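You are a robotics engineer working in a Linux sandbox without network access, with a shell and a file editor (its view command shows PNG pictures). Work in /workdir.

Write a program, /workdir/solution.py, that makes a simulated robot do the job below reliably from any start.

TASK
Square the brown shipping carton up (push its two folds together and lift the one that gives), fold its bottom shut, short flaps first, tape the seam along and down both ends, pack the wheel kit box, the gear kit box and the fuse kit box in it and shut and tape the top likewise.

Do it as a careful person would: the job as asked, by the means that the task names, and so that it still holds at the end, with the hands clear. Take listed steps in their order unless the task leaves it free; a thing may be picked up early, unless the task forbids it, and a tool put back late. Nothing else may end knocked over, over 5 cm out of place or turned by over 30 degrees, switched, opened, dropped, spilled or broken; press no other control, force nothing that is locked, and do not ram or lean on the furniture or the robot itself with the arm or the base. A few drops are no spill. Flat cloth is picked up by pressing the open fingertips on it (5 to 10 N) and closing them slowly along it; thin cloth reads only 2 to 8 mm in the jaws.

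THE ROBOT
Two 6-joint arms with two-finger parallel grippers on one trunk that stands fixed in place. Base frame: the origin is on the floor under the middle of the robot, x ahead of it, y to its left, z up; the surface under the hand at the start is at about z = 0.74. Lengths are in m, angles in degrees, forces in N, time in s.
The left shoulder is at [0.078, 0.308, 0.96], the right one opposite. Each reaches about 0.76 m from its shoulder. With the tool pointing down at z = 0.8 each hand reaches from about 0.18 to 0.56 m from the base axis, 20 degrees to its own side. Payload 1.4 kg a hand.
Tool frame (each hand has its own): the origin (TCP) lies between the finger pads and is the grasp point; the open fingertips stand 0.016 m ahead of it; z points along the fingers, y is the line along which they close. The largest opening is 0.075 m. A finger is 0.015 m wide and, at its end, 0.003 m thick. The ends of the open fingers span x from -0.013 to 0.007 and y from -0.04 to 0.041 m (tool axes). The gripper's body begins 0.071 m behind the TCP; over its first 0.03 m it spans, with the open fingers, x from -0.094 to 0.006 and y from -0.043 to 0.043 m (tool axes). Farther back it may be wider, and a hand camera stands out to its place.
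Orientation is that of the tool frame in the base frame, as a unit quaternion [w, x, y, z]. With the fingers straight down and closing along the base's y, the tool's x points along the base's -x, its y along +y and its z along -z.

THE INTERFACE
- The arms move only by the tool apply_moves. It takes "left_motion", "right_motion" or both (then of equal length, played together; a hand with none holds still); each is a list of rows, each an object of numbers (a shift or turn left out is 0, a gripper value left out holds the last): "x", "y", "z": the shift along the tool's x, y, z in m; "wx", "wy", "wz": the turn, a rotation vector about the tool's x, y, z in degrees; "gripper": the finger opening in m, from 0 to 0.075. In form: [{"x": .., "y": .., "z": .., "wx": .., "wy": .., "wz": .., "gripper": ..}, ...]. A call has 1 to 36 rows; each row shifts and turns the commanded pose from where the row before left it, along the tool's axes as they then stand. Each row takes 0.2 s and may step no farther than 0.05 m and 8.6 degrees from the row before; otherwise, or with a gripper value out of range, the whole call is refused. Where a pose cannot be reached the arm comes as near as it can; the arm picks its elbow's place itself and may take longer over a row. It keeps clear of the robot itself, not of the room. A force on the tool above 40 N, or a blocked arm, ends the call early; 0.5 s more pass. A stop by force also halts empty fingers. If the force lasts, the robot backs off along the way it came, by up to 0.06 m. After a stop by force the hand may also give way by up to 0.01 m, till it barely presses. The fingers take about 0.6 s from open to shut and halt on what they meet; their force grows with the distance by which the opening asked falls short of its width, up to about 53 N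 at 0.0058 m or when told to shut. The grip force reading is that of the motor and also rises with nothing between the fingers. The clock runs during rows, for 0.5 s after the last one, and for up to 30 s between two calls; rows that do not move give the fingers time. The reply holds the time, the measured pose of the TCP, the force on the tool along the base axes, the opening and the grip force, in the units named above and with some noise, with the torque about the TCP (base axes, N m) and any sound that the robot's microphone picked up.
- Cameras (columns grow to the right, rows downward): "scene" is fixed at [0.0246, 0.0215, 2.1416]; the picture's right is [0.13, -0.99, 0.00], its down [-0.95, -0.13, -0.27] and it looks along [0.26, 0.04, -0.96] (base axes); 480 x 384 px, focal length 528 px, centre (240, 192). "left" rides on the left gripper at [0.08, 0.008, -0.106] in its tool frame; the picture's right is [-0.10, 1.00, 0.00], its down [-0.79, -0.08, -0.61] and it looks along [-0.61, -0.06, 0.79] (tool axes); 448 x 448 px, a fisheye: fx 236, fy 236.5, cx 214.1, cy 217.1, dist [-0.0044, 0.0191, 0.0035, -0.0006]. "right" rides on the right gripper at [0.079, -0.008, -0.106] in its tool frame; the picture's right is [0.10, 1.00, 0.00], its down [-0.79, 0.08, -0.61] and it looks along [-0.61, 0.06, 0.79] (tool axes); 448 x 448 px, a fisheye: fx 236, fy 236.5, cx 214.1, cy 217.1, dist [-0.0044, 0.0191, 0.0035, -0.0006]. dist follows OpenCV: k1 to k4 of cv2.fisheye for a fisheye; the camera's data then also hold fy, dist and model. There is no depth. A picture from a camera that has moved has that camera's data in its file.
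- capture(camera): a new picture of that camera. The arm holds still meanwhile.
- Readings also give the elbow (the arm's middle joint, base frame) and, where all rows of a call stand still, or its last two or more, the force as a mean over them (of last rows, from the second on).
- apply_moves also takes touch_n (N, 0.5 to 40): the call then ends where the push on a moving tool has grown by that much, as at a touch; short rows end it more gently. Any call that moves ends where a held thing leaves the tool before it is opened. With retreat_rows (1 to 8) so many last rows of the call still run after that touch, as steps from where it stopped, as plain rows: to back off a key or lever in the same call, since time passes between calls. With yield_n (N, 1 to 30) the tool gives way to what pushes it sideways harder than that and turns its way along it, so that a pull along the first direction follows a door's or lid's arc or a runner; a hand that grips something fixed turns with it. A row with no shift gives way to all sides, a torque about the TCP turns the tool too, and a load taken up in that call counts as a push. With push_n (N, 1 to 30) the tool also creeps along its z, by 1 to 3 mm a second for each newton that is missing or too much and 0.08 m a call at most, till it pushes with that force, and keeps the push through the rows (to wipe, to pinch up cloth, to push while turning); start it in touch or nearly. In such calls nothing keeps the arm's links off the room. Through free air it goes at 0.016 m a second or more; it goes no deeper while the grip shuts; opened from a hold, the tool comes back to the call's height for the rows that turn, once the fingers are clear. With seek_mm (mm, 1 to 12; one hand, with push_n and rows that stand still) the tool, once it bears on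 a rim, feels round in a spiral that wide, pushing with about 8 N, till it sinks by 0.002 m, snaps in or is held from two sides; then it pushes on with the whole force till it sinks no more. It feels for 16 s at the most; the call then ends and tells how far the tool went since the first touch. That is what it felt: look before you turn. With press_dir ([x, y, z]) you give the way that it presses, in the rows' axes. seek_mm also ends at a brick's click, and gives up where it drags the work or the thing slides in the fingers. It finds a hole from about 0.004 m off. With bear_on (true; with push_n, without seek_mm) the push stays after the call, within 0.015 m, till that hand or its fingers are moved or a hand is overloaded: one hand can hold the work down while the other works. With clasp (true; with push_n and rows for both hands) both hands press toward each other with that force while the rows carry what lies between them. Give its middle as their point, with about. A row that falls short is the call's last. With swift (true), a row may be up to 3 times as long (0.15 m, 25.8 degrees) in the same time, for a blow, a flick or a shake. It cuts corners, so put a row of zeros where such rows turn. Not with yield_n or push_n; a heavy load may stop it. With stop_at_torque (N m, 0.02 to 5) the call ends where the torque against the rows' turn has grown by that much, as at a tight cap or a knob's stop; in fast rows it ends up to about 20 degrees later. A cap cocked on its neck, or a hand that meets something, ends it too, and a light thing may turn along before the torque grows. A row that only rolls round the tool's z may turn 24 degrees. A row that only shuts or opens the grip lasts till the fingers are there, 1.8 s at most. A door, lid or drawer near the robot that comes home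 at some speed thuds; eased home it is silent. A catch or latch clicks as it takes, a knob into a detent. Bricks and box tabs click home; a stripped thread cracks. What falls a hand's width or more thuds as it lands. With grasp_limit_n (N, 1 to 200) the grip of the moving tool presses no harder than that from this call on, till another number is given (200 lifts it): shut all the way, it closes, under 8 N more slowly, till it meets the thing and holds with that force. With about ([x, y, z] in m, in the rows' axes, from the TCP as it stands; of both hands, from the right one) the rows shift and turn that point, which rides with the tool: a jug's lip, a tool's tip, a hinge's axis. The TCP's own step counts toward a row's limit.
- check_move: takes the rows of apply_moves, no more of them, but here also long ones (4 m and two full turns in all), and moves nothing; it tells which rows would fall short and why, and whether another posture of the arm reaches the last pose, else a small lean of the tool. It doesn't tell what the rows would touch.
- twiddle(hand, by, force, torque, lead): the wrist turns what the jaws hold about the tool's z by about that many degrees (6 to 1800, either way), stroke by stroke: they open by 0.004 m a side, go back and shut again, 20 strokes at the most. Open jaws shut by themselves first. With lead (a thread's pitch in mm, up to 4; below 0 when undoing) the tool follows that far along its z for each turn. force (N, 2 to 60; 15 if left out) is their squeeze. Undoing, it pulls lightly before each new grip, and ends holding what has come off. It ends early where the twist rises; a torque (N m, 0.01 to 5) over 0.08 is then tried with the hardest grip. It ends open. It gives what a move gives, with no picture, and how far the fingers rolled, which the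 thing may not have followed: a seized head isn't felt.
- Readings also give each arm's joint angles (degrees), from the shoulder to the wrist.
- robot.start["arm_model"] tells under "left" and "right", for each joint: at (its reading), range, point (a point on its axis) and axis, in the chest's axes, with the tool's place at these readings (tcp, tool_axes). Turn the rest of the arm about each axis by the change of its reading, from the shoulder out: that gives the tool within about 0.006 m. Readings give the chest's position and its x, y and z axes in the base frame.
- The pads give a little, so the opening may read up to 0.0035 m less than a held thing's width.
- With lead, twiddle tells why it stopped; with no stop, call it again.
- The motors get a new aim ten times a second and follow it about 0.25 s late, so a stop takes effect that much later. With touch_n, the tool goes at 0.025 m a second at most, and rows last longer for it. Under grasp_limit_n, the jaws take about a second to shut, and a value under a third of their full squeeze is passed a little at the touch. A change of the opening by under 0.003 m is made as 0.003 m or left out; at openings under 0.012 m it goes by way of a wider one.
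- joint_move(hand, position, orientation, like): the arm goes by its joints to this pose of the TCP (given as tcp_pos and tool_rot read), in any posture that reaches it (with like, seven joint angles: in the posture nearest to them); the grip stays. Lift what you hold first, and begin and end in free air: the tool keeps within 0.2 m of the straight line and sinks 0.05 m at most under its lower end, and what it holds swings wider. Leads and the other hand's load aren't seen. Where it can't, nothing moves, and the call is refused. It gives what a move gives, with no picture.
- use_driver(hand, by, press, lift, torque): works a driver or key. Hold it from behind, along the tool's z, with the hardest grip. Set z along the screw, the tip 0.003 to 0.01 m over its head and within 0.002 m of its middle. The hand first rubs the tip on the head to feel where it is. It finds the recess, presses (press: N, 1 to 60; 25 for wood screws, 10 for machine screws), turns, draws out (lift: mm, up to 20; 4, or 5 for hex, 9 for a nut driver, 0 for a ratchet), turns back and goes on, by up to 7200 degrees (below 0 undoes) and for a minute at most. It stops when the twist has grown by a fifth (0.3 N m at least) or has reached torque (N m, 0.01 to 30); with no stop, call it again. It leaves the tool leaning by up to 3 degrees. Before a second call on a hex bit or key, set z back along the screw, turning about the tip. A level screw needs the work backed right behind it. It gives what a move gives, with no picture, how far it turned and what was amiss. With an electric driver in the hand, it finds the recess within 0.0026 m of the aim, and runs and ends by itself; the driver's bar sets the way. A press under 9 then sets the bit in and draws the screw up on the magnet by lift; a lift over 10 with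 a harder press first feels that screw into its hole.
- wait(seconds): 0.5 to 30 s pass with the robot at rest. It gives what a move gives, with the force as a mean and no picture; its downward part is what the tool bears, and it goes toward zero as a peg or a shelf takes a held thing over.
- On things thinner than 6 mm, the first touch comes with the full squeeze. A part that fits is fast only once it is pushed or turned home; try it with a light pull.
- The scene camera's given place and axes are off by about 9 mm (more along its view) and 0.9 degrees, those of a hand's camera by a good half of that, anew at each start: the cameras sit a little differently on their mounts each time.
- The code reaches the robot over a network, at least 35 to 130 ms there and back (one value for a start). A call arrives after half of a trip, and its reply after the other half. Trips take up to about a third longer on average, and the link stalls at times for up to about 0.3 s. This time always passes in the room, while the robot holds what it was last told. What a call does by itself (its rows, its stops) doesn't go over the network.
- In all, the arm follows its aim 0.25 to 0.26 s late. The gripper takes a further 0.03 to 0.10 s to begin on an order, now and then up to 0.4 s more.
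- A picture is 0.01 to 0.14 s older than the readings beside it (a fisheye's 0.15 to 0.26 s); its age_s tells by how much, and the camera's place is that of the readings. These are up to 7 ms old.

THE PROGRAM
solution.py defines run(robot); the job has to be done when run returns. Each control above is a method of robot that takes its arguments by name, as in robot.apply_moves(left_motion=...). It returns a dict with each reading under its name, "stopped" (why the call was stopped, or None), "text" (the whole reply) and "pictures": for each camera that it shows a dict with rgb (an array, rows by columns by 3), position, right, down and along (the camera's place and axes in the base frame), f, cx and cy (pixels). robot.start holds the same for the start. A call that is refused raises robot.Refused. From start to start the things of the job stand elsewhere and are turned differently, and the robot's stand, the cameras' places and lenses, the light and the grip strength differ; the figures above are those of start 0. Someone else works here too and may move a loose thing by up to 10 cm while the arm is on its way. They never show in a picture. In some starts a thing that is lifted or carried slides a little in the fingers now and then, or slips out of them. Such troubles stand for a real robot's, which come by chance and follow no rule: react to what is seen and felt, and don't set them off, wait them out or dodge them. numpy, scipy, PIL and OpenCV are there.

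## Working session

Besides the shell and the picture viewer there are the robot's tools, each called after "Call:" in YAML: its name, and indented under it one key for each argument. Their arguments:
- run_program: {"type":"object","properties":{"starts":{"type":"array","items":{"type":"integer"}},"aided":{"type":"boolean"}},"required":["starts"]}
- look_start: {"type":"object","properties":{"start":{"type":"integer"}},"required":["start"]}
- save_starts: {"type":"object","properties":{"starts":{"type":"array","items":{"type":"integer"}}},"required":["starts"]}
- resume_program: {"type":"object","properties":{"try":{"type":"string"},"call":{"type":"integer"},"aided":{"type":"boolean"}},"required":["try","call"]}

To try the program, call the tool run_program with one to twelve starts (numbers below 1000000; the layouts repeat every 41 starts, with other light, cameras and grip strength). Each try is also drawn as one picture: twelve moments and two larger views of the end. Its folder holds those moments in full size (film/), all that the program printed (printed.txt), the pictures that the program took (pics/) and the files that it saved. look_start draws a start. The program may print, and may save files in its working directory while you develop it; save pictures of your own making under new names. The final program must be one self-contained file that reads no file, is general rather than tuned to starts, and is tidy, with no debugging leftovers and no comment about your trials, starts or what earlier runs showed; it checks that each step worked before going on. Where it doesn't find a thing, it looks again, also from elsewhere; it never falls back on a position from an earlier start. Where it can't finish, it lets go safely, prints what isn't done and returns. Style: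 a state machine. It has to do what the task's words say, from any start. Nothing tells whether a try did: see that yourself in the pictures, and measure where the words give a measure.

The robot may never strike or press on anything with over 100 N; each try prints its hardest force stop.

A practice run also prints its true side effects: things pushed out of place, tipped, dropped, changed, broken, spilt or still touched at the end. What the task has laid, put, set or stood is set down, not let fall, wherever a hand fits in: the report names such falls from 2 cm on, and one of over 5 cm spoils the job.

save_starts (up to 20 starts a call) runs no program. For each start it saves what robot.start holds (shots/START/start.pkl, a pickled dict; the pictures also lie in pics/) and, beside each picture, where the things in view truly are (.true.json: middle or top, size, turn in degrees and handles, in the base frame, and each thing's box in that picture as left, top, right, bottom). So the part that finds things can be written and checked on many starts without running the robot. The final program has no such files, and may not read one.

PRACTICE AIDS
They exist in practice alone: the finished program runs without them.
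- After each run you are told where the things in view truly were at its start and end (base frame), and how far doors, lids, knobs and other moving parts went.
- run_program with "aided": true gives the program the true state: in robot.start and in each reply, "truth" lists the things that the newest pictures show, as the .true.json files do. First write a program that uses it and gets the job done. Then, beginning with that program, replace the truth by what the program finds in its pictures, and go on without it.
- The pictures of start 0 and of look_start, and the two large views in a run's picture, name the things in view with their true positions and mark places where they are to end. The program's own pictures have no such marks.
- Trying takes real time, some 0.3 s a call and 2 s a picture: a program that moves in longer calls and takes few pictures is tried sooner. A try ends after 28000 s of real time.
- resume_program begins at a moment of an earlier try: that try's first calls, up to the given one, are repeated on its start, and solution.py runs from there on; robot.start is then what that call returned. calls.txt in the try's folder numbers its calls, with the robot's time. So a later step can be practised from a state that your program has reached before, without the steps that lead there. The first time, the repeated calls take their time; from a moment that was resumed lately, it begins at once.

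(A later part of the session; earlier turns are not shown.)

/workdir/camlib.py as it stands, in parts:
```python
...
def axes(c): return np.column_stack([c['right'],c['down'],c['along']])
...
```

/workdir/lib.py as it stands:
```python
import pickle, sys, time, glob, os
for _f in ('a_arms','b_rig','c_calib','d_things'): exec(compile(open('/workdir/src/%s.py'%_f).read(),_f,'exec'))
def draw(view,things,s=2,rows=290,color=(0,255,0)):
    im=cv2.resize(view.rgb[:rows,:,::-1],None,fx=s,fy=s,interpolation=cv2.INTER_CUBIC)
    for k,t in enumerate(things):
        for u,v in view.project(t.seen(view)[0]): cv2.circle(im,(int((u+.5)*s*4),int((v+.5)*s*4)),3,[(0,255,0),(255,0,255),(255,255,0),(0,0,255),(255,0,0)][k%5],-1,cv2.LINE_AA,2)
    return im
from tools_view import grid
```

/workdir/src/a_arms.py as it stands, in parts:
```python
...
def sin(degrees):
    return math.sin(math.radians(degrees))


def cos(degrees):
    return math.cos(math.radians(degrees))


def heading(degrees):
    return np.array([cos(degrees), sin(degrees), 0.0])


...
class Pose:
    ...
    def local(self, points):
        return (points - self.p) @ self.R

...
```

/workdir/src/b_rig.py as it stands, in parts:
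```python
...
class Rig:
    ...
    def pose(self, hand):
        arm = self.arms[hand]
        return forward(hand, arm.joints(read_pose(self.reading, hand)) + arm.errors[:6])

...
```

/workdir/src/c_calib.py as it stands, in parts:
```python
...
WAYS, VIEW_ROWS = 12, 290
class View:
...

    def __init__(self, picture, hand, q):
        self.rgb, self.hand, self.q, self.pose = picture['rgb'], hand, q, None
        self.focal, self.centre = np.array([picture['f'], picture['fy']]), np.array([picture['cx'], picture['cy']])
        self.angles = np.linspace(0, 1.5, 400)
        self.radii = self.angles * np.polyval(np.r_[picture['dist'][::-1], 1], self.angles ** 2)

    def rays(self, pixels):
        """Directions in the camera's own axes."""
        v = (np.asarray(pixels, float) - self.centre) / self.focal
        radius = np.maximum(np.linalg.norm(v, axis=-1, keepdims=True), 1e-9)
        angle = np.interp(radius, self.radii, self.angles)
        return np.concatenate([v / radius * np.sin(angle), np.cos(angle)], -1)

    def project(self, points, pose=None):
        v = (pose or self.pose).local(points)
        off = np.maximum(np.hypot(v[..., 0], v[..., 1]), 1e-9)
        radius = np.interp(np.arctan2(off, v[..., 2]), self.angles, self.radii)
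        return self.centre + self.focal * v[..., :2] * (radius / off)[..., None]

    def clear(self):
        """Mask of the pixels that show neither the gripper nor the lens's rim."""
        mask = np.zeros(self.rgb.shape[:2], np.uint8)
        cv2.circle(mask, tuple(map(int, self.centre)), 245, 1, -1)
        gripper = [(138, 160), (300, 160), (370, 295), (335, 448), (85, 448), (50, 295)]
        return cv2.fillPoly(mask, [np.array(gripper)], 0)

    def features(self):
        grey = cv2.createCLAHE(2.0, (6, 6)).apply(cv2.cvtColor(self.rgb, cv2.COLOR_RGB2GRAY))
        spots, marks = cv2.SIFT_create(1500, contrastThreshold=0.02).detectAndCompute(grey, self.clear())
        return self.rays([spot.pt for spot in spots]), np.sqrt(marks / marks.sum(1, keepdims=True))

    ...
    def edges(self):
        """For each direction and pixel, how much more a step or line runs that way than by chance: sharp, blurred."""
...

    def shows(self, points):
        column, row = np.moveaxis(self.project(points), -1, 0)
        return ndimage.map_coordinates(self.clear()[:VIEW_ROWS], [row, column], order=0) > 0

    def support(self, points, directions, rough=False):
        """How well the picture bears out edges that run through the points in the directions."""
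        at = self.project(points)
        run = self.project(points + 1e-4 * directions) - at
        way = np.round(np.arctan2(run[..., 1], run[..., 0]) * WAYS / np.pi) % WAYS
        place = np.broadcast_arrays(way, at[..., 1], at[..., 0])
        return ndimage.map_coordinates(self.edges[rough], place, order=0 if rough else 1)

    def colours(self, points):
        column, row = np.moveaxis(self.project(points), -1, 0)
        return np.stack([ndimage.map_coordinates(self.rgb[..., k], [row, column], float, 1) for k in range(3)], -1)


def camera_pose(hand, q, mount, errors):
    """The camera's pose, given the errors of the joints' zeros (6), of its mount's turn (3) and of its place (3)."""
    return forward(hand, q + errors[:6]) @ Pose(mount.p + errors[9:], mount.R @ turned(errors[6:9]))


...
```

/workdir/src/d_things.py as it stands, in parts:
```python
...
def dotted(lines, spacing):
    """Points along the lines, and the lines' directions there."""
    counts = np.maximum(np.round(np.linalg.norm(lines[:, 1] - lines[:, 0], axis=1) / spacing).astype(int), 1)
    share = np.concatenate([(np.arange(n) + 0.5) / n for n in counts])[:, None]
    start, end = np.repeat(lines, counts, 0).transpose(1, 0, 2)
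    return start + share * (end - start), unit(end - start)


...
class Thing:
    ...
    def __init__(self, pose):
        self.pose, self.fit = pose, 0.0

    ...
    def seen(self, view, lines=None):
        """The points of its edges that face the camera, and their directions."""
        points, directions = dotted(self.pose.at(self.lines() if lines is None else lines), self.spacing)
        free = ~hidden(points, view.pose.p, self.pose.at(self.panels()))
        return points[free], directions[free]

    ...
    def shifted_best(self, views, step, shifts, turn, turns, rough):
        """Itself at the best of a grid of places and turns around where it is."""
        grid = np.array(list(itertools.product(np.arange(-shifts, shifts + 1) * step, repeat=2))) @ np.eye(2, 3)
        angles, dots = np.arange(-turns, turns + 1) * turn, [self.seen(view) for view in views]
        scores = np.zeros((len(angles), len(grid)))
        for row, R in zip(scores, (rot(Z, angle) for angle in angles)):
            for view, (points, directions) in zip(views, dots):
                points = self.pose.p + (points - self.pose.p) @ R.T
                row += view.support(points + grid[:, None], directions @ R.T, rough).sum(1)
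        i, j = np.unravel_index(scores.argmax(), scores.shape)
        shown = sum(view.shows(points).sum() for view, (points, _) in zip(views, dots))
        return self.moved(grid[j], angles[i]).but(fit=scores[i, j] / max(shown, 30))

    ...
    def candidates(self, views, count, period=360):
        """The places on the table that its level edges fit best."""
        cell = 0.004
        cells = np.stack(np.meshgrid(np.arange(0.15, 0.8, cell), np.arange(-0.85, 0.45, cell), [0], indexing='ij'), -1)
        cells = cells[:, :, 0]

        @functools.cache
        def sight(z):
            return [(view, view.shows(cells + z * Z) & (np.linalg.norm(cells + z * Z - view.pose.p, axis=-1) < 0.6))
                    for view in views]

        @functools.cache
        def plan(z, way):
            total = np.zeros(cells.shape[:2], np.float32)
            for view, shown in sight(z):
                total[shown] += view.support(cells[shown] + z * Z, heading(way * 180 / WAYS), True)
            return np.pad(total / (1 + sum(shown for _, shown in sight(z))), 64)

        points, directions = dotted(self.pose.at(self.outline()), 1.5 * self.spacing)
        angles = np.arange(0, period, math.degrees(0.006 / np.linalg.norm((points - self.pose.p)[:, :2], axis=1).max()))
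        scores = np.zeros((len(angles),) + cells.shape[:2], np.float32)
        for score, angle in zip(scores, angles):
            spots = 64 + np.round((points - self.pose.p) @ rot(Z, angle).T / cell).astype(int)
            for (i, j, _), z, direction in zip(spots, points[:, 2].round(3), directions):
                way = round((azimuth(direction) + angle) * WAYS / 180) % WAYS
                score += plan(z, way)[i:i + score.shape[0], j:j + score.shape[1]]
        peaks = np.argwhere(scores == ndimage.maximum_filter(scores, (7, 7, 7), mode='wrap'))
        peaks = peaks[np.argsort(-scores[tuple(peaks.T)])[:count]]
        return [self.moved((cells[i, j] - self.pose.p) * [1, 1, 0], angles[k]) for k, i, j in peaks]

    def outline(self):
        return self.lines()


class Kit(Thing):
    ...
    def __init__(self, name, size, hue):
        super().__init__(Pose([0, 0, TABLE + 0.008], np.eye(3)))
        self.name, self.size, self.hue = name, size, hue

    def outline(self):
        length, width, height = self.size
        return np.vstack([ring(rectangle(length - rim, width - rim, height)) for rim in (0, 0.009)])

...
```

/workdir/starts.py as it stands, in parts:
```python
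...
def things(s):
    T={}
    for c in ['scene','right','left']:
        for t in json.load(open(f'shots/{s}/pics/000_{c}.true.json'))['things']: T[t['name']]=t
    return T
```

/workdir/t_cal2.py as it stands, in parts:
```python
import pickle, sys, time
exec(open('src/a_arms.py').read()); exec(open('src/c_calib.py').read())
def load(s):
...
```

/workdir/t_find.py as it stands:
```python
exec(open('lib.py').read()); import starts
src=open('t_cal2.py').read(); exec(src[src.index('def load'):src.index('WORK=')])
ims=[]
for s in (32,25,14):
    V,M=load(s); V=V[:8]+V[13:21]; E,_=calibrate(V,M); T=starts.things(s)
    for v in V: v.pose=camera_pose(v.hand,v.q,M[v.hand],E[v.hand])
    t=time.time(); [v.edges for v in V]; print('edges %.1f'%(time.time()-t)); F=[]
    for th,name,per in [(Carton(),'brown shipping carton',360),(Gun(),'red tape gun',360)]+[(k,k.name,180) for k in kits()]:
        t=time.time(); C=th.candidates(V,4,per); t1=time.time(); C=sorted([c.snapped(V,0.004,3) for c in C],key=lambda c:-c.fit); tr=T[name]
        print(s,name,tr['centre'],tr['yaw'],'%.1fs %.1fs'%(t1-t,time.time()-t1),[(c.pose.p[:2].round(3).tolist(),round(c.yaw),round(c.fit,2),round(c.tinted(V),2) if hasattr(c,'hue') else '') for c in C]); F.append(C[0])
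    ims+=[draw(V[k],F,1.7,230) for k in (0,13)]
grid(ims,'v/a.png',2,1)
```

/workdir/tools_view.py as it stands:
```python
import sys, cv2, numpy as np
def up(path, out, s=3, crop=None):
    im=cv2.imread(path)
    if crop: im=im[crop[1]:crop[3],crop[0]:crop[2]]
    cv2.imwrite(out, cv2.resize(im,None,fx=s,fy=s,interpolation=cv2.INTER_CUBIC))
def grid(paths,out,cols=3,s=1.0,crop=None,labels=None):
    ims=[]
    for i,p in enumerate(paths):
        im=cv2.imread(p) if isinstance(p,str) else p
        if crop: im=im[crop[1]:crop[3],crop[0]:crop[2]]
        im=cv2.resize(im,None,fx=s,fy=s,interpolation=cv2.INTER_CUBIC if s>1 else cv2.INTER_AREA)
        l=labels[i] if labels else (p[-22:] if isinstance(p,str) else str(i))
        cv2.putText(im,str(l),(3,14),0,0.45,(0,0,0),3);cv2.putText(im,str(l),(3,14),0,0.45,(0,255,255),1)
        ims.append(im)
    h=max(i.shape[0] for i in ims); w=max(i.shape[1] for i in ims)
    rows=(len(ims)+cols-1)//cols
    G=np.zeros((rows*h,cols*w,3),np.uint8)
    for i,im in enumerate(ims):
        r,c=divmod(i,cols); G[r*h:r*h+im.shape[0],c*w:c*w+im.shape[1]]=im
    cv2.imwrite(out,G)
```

View /workdir/v/a.png

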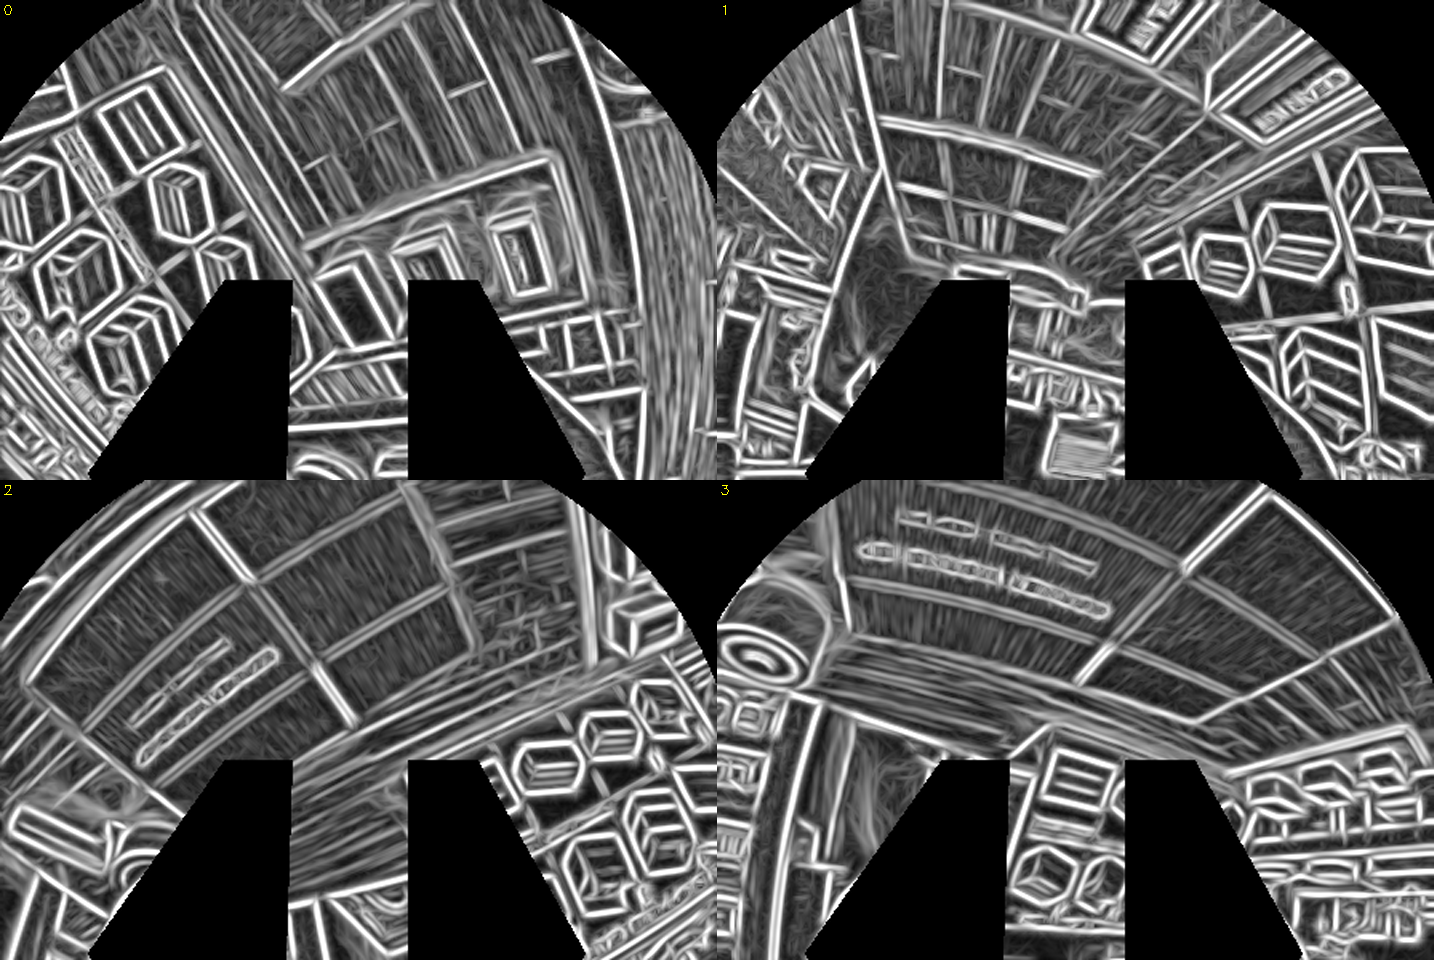

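```bash
cd /workdir; python3 - <<'E'
s=open('src/c_calib.py').read()
a=s.index("    def __init__(self, picture"); b=s.index("    def clear(self):")
s=s[:a]+'''    def __init__(self, picture, hand, q):
        self.rgb, self.hand, self.q, self.pose = picture['rgb'], hand, q, None
        self.focal, self.centre = np.array([picture['f'], picture['fy']]), np.array([picture['cx'], picture['cy']])
        self.lens = np.r_[picture['dist'][::-1], 1]

    def rays(self, pixels):
        """Directions in the camera's own axes."""
        v = (np.asarray(pixels, float) - self.centre) / self.focal
        radius, angles = np.linalg.norm(v, axis=-1, keepdims=True) + 1e-9, np.linspace(0, 1.5, 400)
        angle = np.interp(radius, angles * np.polyval(self.lens, angles ** 2), angles)
        return np.concatenate([v / radius * np.sin(angle), np.cos(angle)], -1)

    def project(self, points):
        """The rows and the columns at which the points appear."""
        x, y, z = np.moveaxis(self.pose.local(points).astype(np.float32), -1, 0)
        off = np.sqrt(x * x + y * y) + 1e-9
        angle = np.minimum(np.arctan2(off, z), 1.5)
        scale = angle * np.polyval(self.lens.astype(np.float32), angle * angle) / off
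        return np.array([self.centre[1] + self.focal[1] * scale * y, self.centre[0] + self.focal[0] * scale * x])

    @functools.cached_property
'''+s[b:]
a=s.index("    def shows(self"); b=s.index("def camera_pose")
s=s[:a]+'''    def shows(self, points):
        return ndimage.map_coordinates(self.clear[:VIEW_ROWS], self.project(points), order=0) > 0

    def support(self, points, directions, shifts=0.0, rough=False):
        """How well the picture bears out edges that run through the (slightly shifted) points in the directions."""
        run = self.project(points + 1e-3 * directions) - self.project(points)
        way = np.round(np.arctan2(*run) * WAYS / np.pi) % WAYS
        place = np.broadcast_arrays(way, *self.project(points + shifts))
        return ndimage.map_coordinates(self.edges[rough], place, order=0 if rough else 1)

    def colours(self, points):
        at = self.project(points)
        return np.stack([ndimage.map_coordinates(self.rgb[..., k], at, float, 1) for k in range(3)], -1)


'''+s[b:]
s=s.replace("self.clear()","self.clear")
open('src/c_calib.py','w').write(s)
s=open('src/d_things.py').read()
s=s.replace("view.support(points + grid[:, None], directions @ R.T, rough)","view.support(points, directions @ R.T, grid[:, None], rough)")
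a=s.index("        @functools.cache\n        def sight"); b=s.index("        points, directions = dotted(self.pose.at(self.outline())")
s=s[:a]+'''        ways = np.array([heading(way * 180 / WAYS) for way in range(WAYS)])[:, None]

        @functools.cache
        def plan(z):
            total, count = np.zeros((WAYS,) + cells.shape[:2], np.float32), 1
            for view in views:
                shown = view.shows(cells + z * Z) & (np.linalg.norm(cells + z * Z - view.pose.p, axis=-1) < 0.55)
                total[:, shown] += view.support(cells[shown] + z * Z, ways, rough=True)
                count = count + shown
            return np.pad(total / count, [(0, 0), (64, 64), (64, 64)]).astype(np.float32)

'''+s[b:]
s=s.replace("cells = cells[:, :, 0]\n\n","cells = cells[:, :, 0]\n").replace("score += plan(z, way)[i:i","score += plan(z)[way, i:i").replace("points[:, 2].round(3)","np.round(points[:, 2] / 0.003) * 0.003")
open('src/d_things.py','w').write(s)
s=open('lib.py').read()
s=s.replace("for u,v in view.project(t.seen(view)[0]):","for v,u in view.project(t.seen(view)[0]).T:")
open('lib.py','w').write(s)
s=open('t_find.py').read()
s=s.replace("T=starts.things(s)","T={t['name']:t for d in pickle.load(open('runs/044_start%s/data.pkl'%s,'rb')) for t in d['truth']}")
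open('t_find.py','w').write(s)
E
python3 t_find.py | sed 's/np.float64//g'
```

```text
edges 7.4Traceback (most recent call last):
  File "/workdir/t_find.py", line 9, in <module>
    t=time.time(); C=th.candidates(V,4,per); t1=time.time(); C=sorted([c.snapped(V,0.004,3) for c in C],key=lambda c:-c.fit); tr=T[name]
                     ~~~~~~~~~~~~~^^^^^^^^^
  File "d_things", line 112, in candidates
  File "d_things", line 101, in plan
  File "c_calib", line 65, in support
ValueError: operands could not be broadcast together with shapes (2,12,13168) (2,13168) 
```

```bash
cd /workdir && ls && wc -l src/* exp/*
```

```text
build.sh
camlib.py
core.py
dev.py
dry.py
ends.sh
exp
geo.py
geo2.py
geo3.py
gl.sh
kin.py
last.sh
lg.sh
lib.py
lib0.py
lib1.py
old
pics
runs
shots
solution.py
src
start0
starts.py
t_anchor.py
t_ba.py
t_cal.py
t_cal2.py
t_camerr.py
t_clasp.py
t_design.py
t_edge.py
t_find.py
t_fit.py
t_gauge.py
t_gun.py
t_hist.py
t_scan.py
t_stiff.py
t_table.py
tools_view.py
v
vp.sh
  166 src/a_arms.py
  141 src/b_rig.py
  121 src/c_calib.py
  215 src/d_things.py
   17 exp/c1.py
   59 exp/common.py
   14 exp/e1.py
   18 exp/e10.py
   18 exp/e11.py
   27 exp/e12.py
   28 exp/e13.py
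   37 exp/e14.py
   46 exp/e15.py
   14 exp/e16.py
   20 exp/e17.py
   34 exp/e18.py
   28 exp/e19.py
   22 exp/e2.py
   35 exp/e20.py
   22 exp/e21.py
   20 exp/e22.py
   24 exp/e23.py
   29 exp/e24.py
   19 exp/e25.py
   18 exp/e26.py
   27 exp/e27.py
   22 exp/e28.py
   16 exp/e29.py
   13 exp/e3.py
   24 exp/e30.py
    6 exp/e31.py
   14 exp/e32.py
   19 exp/e33.py
   33 exp/e34.py
   30 exp/e4.py
   17 exp/e5.py
    9 exp/e6.py
   12 exp/e7.py
   11 exp/e8.py
   21 exp/e9.py
 1466 total
```

```bash
cd /workdir && cat src/a_arms.py src/b_rig.py
```

```text
import collections
import copy
import functools
import itertools
import math
import re

import cv2
import numpy as np
from scipy import ndimage, optimize
from scipy.spatial.transform import Rotation

# ---------------------------------------------------------------- geometry

X, Y, Z = np.eye(3)
DOWN = np.diag([-1.0, 1.0, -1.0])


def unit(v):
    v = np.asarray(v, float)
    return v / np.linalg.norm(v, axis=-1, keepdims=True)


def turned(degrees):
    return cv2.Rodrigues(np.radians(np.asarray(degrees, float)))[0]


def rot(axis, degrees):
    return turned(unit(axis) * degrees)


def rotvec(R):
    return np.degrees(Rotation.from_matrix(R).as_rotvec())


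def sin(degrees):
    return math.sin(math.radians(degrees))


def cos(degrees):
    return math.cos(math.radians(degrees))


def heading(degrees):
    return np.array([cos(degrees), sin(degrees), 0.0])


def azimuth(v):
    return math.degrees(math.atan2(v[1], v[0]))


def wrap(degrees, period=360):
    return (degrees + period / 2) % period - period / 2


def down(yaw=0.0, pitch=0.0, side=0.0):
    """Fingers down, then leaning to the left by side and forward by pitch, then turned by yaw."""
    return rot(Z, yaw) @ rot(Y, -pitch) @ rot(X, side) @ DOWN


class Pose:
    """A place and an orientation; as a goal of the tool, also the wrench (about the TCP) that it is to bear there."""

    def __init__(self, p, R, wrench=None):
        self.p, self.R = np.asarray(p, float), R
        self.wrench = np.zeros(6) if wrench is None else wrench

    def __matmul__(self, other):
        return Pose(self.at(other.p), self.R @ other.R)

    def inverse(self):
        return Pose(-self.p @ self.R, self.R.T)

    def at(self, local):
        return self.p + np.asarray(local, float) @ self.R.T

    def local(self, points):
        return (points - self.p) @ self.R

    def loaded(self, point, force):
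        return Pose(self.p, self.R, self.wrench + np.r_[force, np.cross(point - self.p, force)])

    def shifted(self, by):
        return Pose(self.p + by, self.R, self.wrench)

    def free(self):
        return Pose(self.p, self.R)

    def toward(self, other, t):
        return Pose(self.p + t * (other.p - self.p), self.R @ turned(t * rotvec(self.R.T @ other.R)),
                    self.wrench + t * (other.wrench - self.wrench))


class Trouble(Exception):
    """A step did not go as planned."""


# ---------------------------------------------------------------- the arms

HANDS = ('left', 'right')
SIDE = {'left': 1, 'right': -1}
TIP = (0, 0, 0.016)
JOINT_RANGE = np.array([[-148, 148], [-88, 118], [29, 174], [-87.5, 87.5], [3, 177], [-117, 117]])
UPPER_ARM, FOREARM, FOREARM_BEND, WRIST = 0.264, 0.25224, 13.76, 0.0738
HAND = np.array([0.044, 0.0, 0.1667])
HAND_WEIGHT, HAND_CENTRE = 12.0, (-0.035, 0, -0.125)
SOFTNESS = np.degrees(1 / np.array([70.0, 68.0, 65.0, 13.0, 12.0, 10.0]))  # of the motors, degrees per N m
GIVE = np.array([0.07, 0.07, 0.07, 1.0, 1.0, 1.0])  # behind the motors, unseen in the readings
FRICTION = np.array([0.36, 0.95, 0.95, 1.05, 0.85, 0.82])  # degrees by which a moving joint trails
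PLAY = np.array([0.15, 0.05, 0.0, 0.2, 0.26, 0.38])
SAG = np.array([0.0, 0.0, 0.25, 0.0, 0.0, 0.0])


def shoulder(hand):
    return np.array([0.06, 0.3 * SIDE[hand], 0.96])


def links(hand, q):
    """Joint places, joint axes and the tool's pose at the joint angles q."""
    s = -SIDE[hand]
    R = rot(Z, s * q[0])
    across = R[:, 1]
    points = [shoulder(hand), shoulder(hand) + 0.02 * R[:, 0]]
    for angle, bend, length in zip(q[1:4], (0, FOREARM_BEND, 0), (UPPER_ARM, FOREARM, WRIST)):
        R = R @ rot(Y, angle)
        points.append(points[-1] + length * R @ [-sin(bend), 0, cos(bend)])
    tool = R @ rot(X, s * (q[4] - 90)) @ rot(Z, s * q[5])
    axes = [s * Z, across, across, across, s * R[:, 0], s * tool[:, 2]]
    return np.array(points + points[-1:]), np.array(axes), Pose(points[-1] + tool @ HAND, tool)


def forward(hand, q):
    return links(hand, q)[2]


def inverse(hand, pose):
    """Joint angles for a tool pose, and by how many degrees they stay within their ranges."""
    s = -SIDE[hand]
    w = pose.at(-HAND) - shoulder(hand)
    yaw = azimuth(w)
    pitch, a, b = Rotation.from_matrix(rot(Z, -yaw) @ pose.R).as_euler('YXZ', degrees=True)
    if pitch < -30:
        pitch += 360
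    out = math.hypot(w[0], w[1]) - 0.02 - WRIST * sin(pitch)
    up = w[2] - WRIST * cos(pitch)
    span = math.hypot(out, up)
    bend = math.acos(np.clip((span ** 2 - UPPER_ARM ** 2 - FOREARM ** 2) / (2 * UPPER_ARM * FOREARM), -1, 1))
    lift = math.atan2(out, up) - math.atan2(FOREARM * math.sin(bend), UPPER_ARM + FOREARM * math.cos(bend))
    q = np.array([s * yaw, math.degrees(lift), math.degrees(bend) + FOREARM_BEND, 0.0, 90 + s * a, s * b])
    q[3] = pitch - q[1] - q[2]
    margin = min((q - JOINT_RANGE[:, 0]).min(), (JOINT_RANGE[:, 1] - q).min(), (UPPER_ARM + FOREARM - span) * 1000)
    return q, margin


def bending(hand, q, wrench):
    """By how many degrees a load on the tool turns each motor, and how far each joint gives besides."""
    points, axes, tool = links(hand, q)
    load = np.cross(axes, tool.p - points) @ wrench[:3] + axes @ wrench[3:]
    weight = -HAND_WEIGHT * np.cross(axes, tool.at(HAND_CENTRE) - points)[:, 2]
    return SOFTNESS * load, GIVE * (load + weight)


def touch(point, R, local=TIP, force=(0, 0, 0)):
    """The goal at which the tool's own point `local` lies at `point` and bears `force` there."""
    point = np.asarray(point, float)
    return Pose(point - R @ np.asarray(local, float), R).loaded(point, np.asarray(force, float))


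def read_pose(reading, hand):
    w, x, y, z = reading[hand + '_tool_rot']
    return Pose(reading[hand + '_tcp_pos'], Rotation.from_quat([x, y, z, w]).as_matrix())


def picture_pose(picture):
    axes = np.column_stack([picture['right'], picture['down'], picture['along']])
    return Pose(picture['position'], Rotation.from_matrix(axes).as_matrix())


Order = collections.namedtuple('Order', 'sent aim drag goal')


class Arm:
    """Turns goals for the true tool into orders, which lead it by the joints' errors, friction and give."""

    def __init__(self, hand, start):
        self.hand, self.errors, self.opening = hand, np.zeros(12), start[hand + '_grip_width']
        self.mount = read_pose(start, hand).inverse() @ picture_pose(start['pictures'][hand])
        self.order, self.sure = None, True
        self.stand(read_pose(start, hand))

    def stand(self, sent):
        q = inverse(self.hand, sent)[0]
        self.order = Order(sent, q, np.zeros(6), forward(self.hand, q + self.errors[:6]))

    def joints(self, read):
        """The joint angles behind a reading of the tool, but for the errors of their zeros."""
        q = inverse(self.hand, read)[0]
        return q + bending(self.hand, q, self.order.goal.wrench)[1] - PLAY * self.order.drag

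    def orders(self, goals):
        out = [self.order]
        for goal in goals:
            q, margin = inverse(self.hand, goal)
            if margin < -5:
                raise Trouble('the %s hand cannot reach %s' % (self.hand, np.round(goal.p, 2)))
            aim = q - self.errors[:6] - sum(bending(self.hand, q, goal.wrench))
            drag = np.clip(out[-1].drag + (aim - out[-1].aim) / 0.25, -1, 1)
            sent = forward(self.hand, np.clip(aim + (FRICTION + PLAY) * drag - SAG, *JOINT_RANGE.T))
            out.append(Order(sent, aim, drag, goal))
        return out


def steps(a, b, step, turn):
    return max(np.linalg.norm(b.p - a.p) / step, np.linalg.norm(rotvec(a.R.T @ b.R)) / turn)


class Rig:
    """The robot: both arms, their grippers and their cameras."""

    def __init__(self, robot):
        self.robot, self.reading, self.heard = robot, robot.start, collections.Counter()
        self.arms = {hand: Arm(hand, robot.start) for hand in HANDS}

    def goal(self, hand):
        return self.arms[hand].order.goal

    def pose(self, hand):
        arm = self.arms[hand]
        return forward(hand, arm.joints(read_pose(self.reading, hand)) + arm.errors[:6])

    def width(self, hand):
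        return self.reading[hand + '_grip_width']

    def call(self, control, hands, **arguments):
        self.reading = getattr(self.robot, control)(**arguments)
        text = self.reading['text']
        self.heard.update(re.findall(r'\b(rip|snap)\b', text))
        if self.reading['stopped'] or 'out of reach' in text:
            for hand in hands:
                self.arms[hand].stand(read_pose(self.reading, hand))
                self.arms[hand].sure = False
            raise Trouble(self.reading['stopped'] or 'an arm fell short')

    def path(self, keys, step, turn, arc):
        here = {hand: self.goal(hand) for key in keys for hand in key}
        path = {hand: [] for hand in here}
        for key in keys:
            there = {**here, **key}
            rows = max(max(steps(here[h], there[h], step, turn),
                           np.linalg.norm(there[h].wrench[:3] - here[h].wrench[:3]) / 2, 1) for h in here)
            ends = {h: (inverse(h, here[h])[0], inverse(h, there[h])[0]) for h in here}
            if arc:
                rows = max(rows, *(np.abs(b - a).max() / turn for a, b in ends.values()))
            for t in np.linspace(0, 1, math.ceil(rows) + 1)[1:]:
                for hand, (a, b) in ends.items():
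                    pose = here[hand].toward(there[hand], t)
                    on = forward(hand, a + t * (b - a)) if arc and t < 1 else pose
                    path[hand].append(Pose(on.p, on.R, pose.wrench))
            here = there
        return path

    def move(self, *keys, step=0.025, turn=6.0, arc=False, grip=None, rest=0, **options):
        """Go through the keys ({hand: goal}), straight or (arc) by the joints, and stand for `rest` rows."""
        path = self.path(keys, step, turn, arc)
        plans = {hand: self.arms[hand].orders(goals + goals[-1:] * rest) for hand, goals in path.items()}
        for hand, opening in (grip or {}).items():
            self.arms[hand].opening = opening
        rows = []
        for before, after in itertools.pairwise(zip(*plans.values())):
            parts = math.ceil(max(1, *(steps(a.sent, b.sent, 0.048, 8.3) for a, b in zip(before, after))))
            rows += [[b._replace(sent=a.sent.toward(b.sent, k / parts)) for a, b in zip(before, after)]
                     for k in range(1, parts + 1)]
        size = math.ceil(len(rows) / math.ceil(len(rows) / 36))
        for first in range(0, len(rows), size):
            self.send(dict(zip(plans, zip(*rows[first:first + size]))), options)

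    def send(self, orders, options):
        motion = {}
        for hand, column in orders.items():
            arm, rows = self.arms[hand], []
            for order in column:
                step, arm.order = arm.order.sent.inverse() @ order.sent, order
                numbers = map(float, (*step.p, *rotvec(step.R), arm.opening))
                rows.append(dict(zip(('x', 'y', 'z', 'wx', 'wy', 'wz', 'gripper'), numbers)))
            motion[hand + '_motion'] = rows
        self.call('apply_moves', orders, **motion, **options)

    def regain(self, hand):
        """After a stop, and in free air: send the arm to an absolute pose, so that its command is known again."""
        arm = self.arms[hand]
        x, y, z, w = Rotation.from_matrix(arm.order.sent.R).as_quat().tolist()
        self.call('joint_move', [hand], hand=hand, position=arm.order.sent.p.tolist(), orientation=[w, x, y, z])
        arm.sure = True

    def grip(self, hand, opening, limit=200):
        self.arms[hand].opening = opening
        self.call('apply_moves', [hand], **{hand + '_motion': [{'gripper': opening}]}, grasp_limit_n=limit)
        return self.width(hand)

    def wait(self, seconds):
        self.call('wait', HANDS, seconds=seconds)

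    def view(self, hand):
        arm, picture = self.arms[hand], self.robot.capture(camera=hand)['pictures'][hand]
        view = View(picture, hand, arm.joints(picture_pose(picture) @ arm.mount.inverse()))
        view.pose = camera_pose(hand, view.q, arm.mount, arm.errors)
        return view
```

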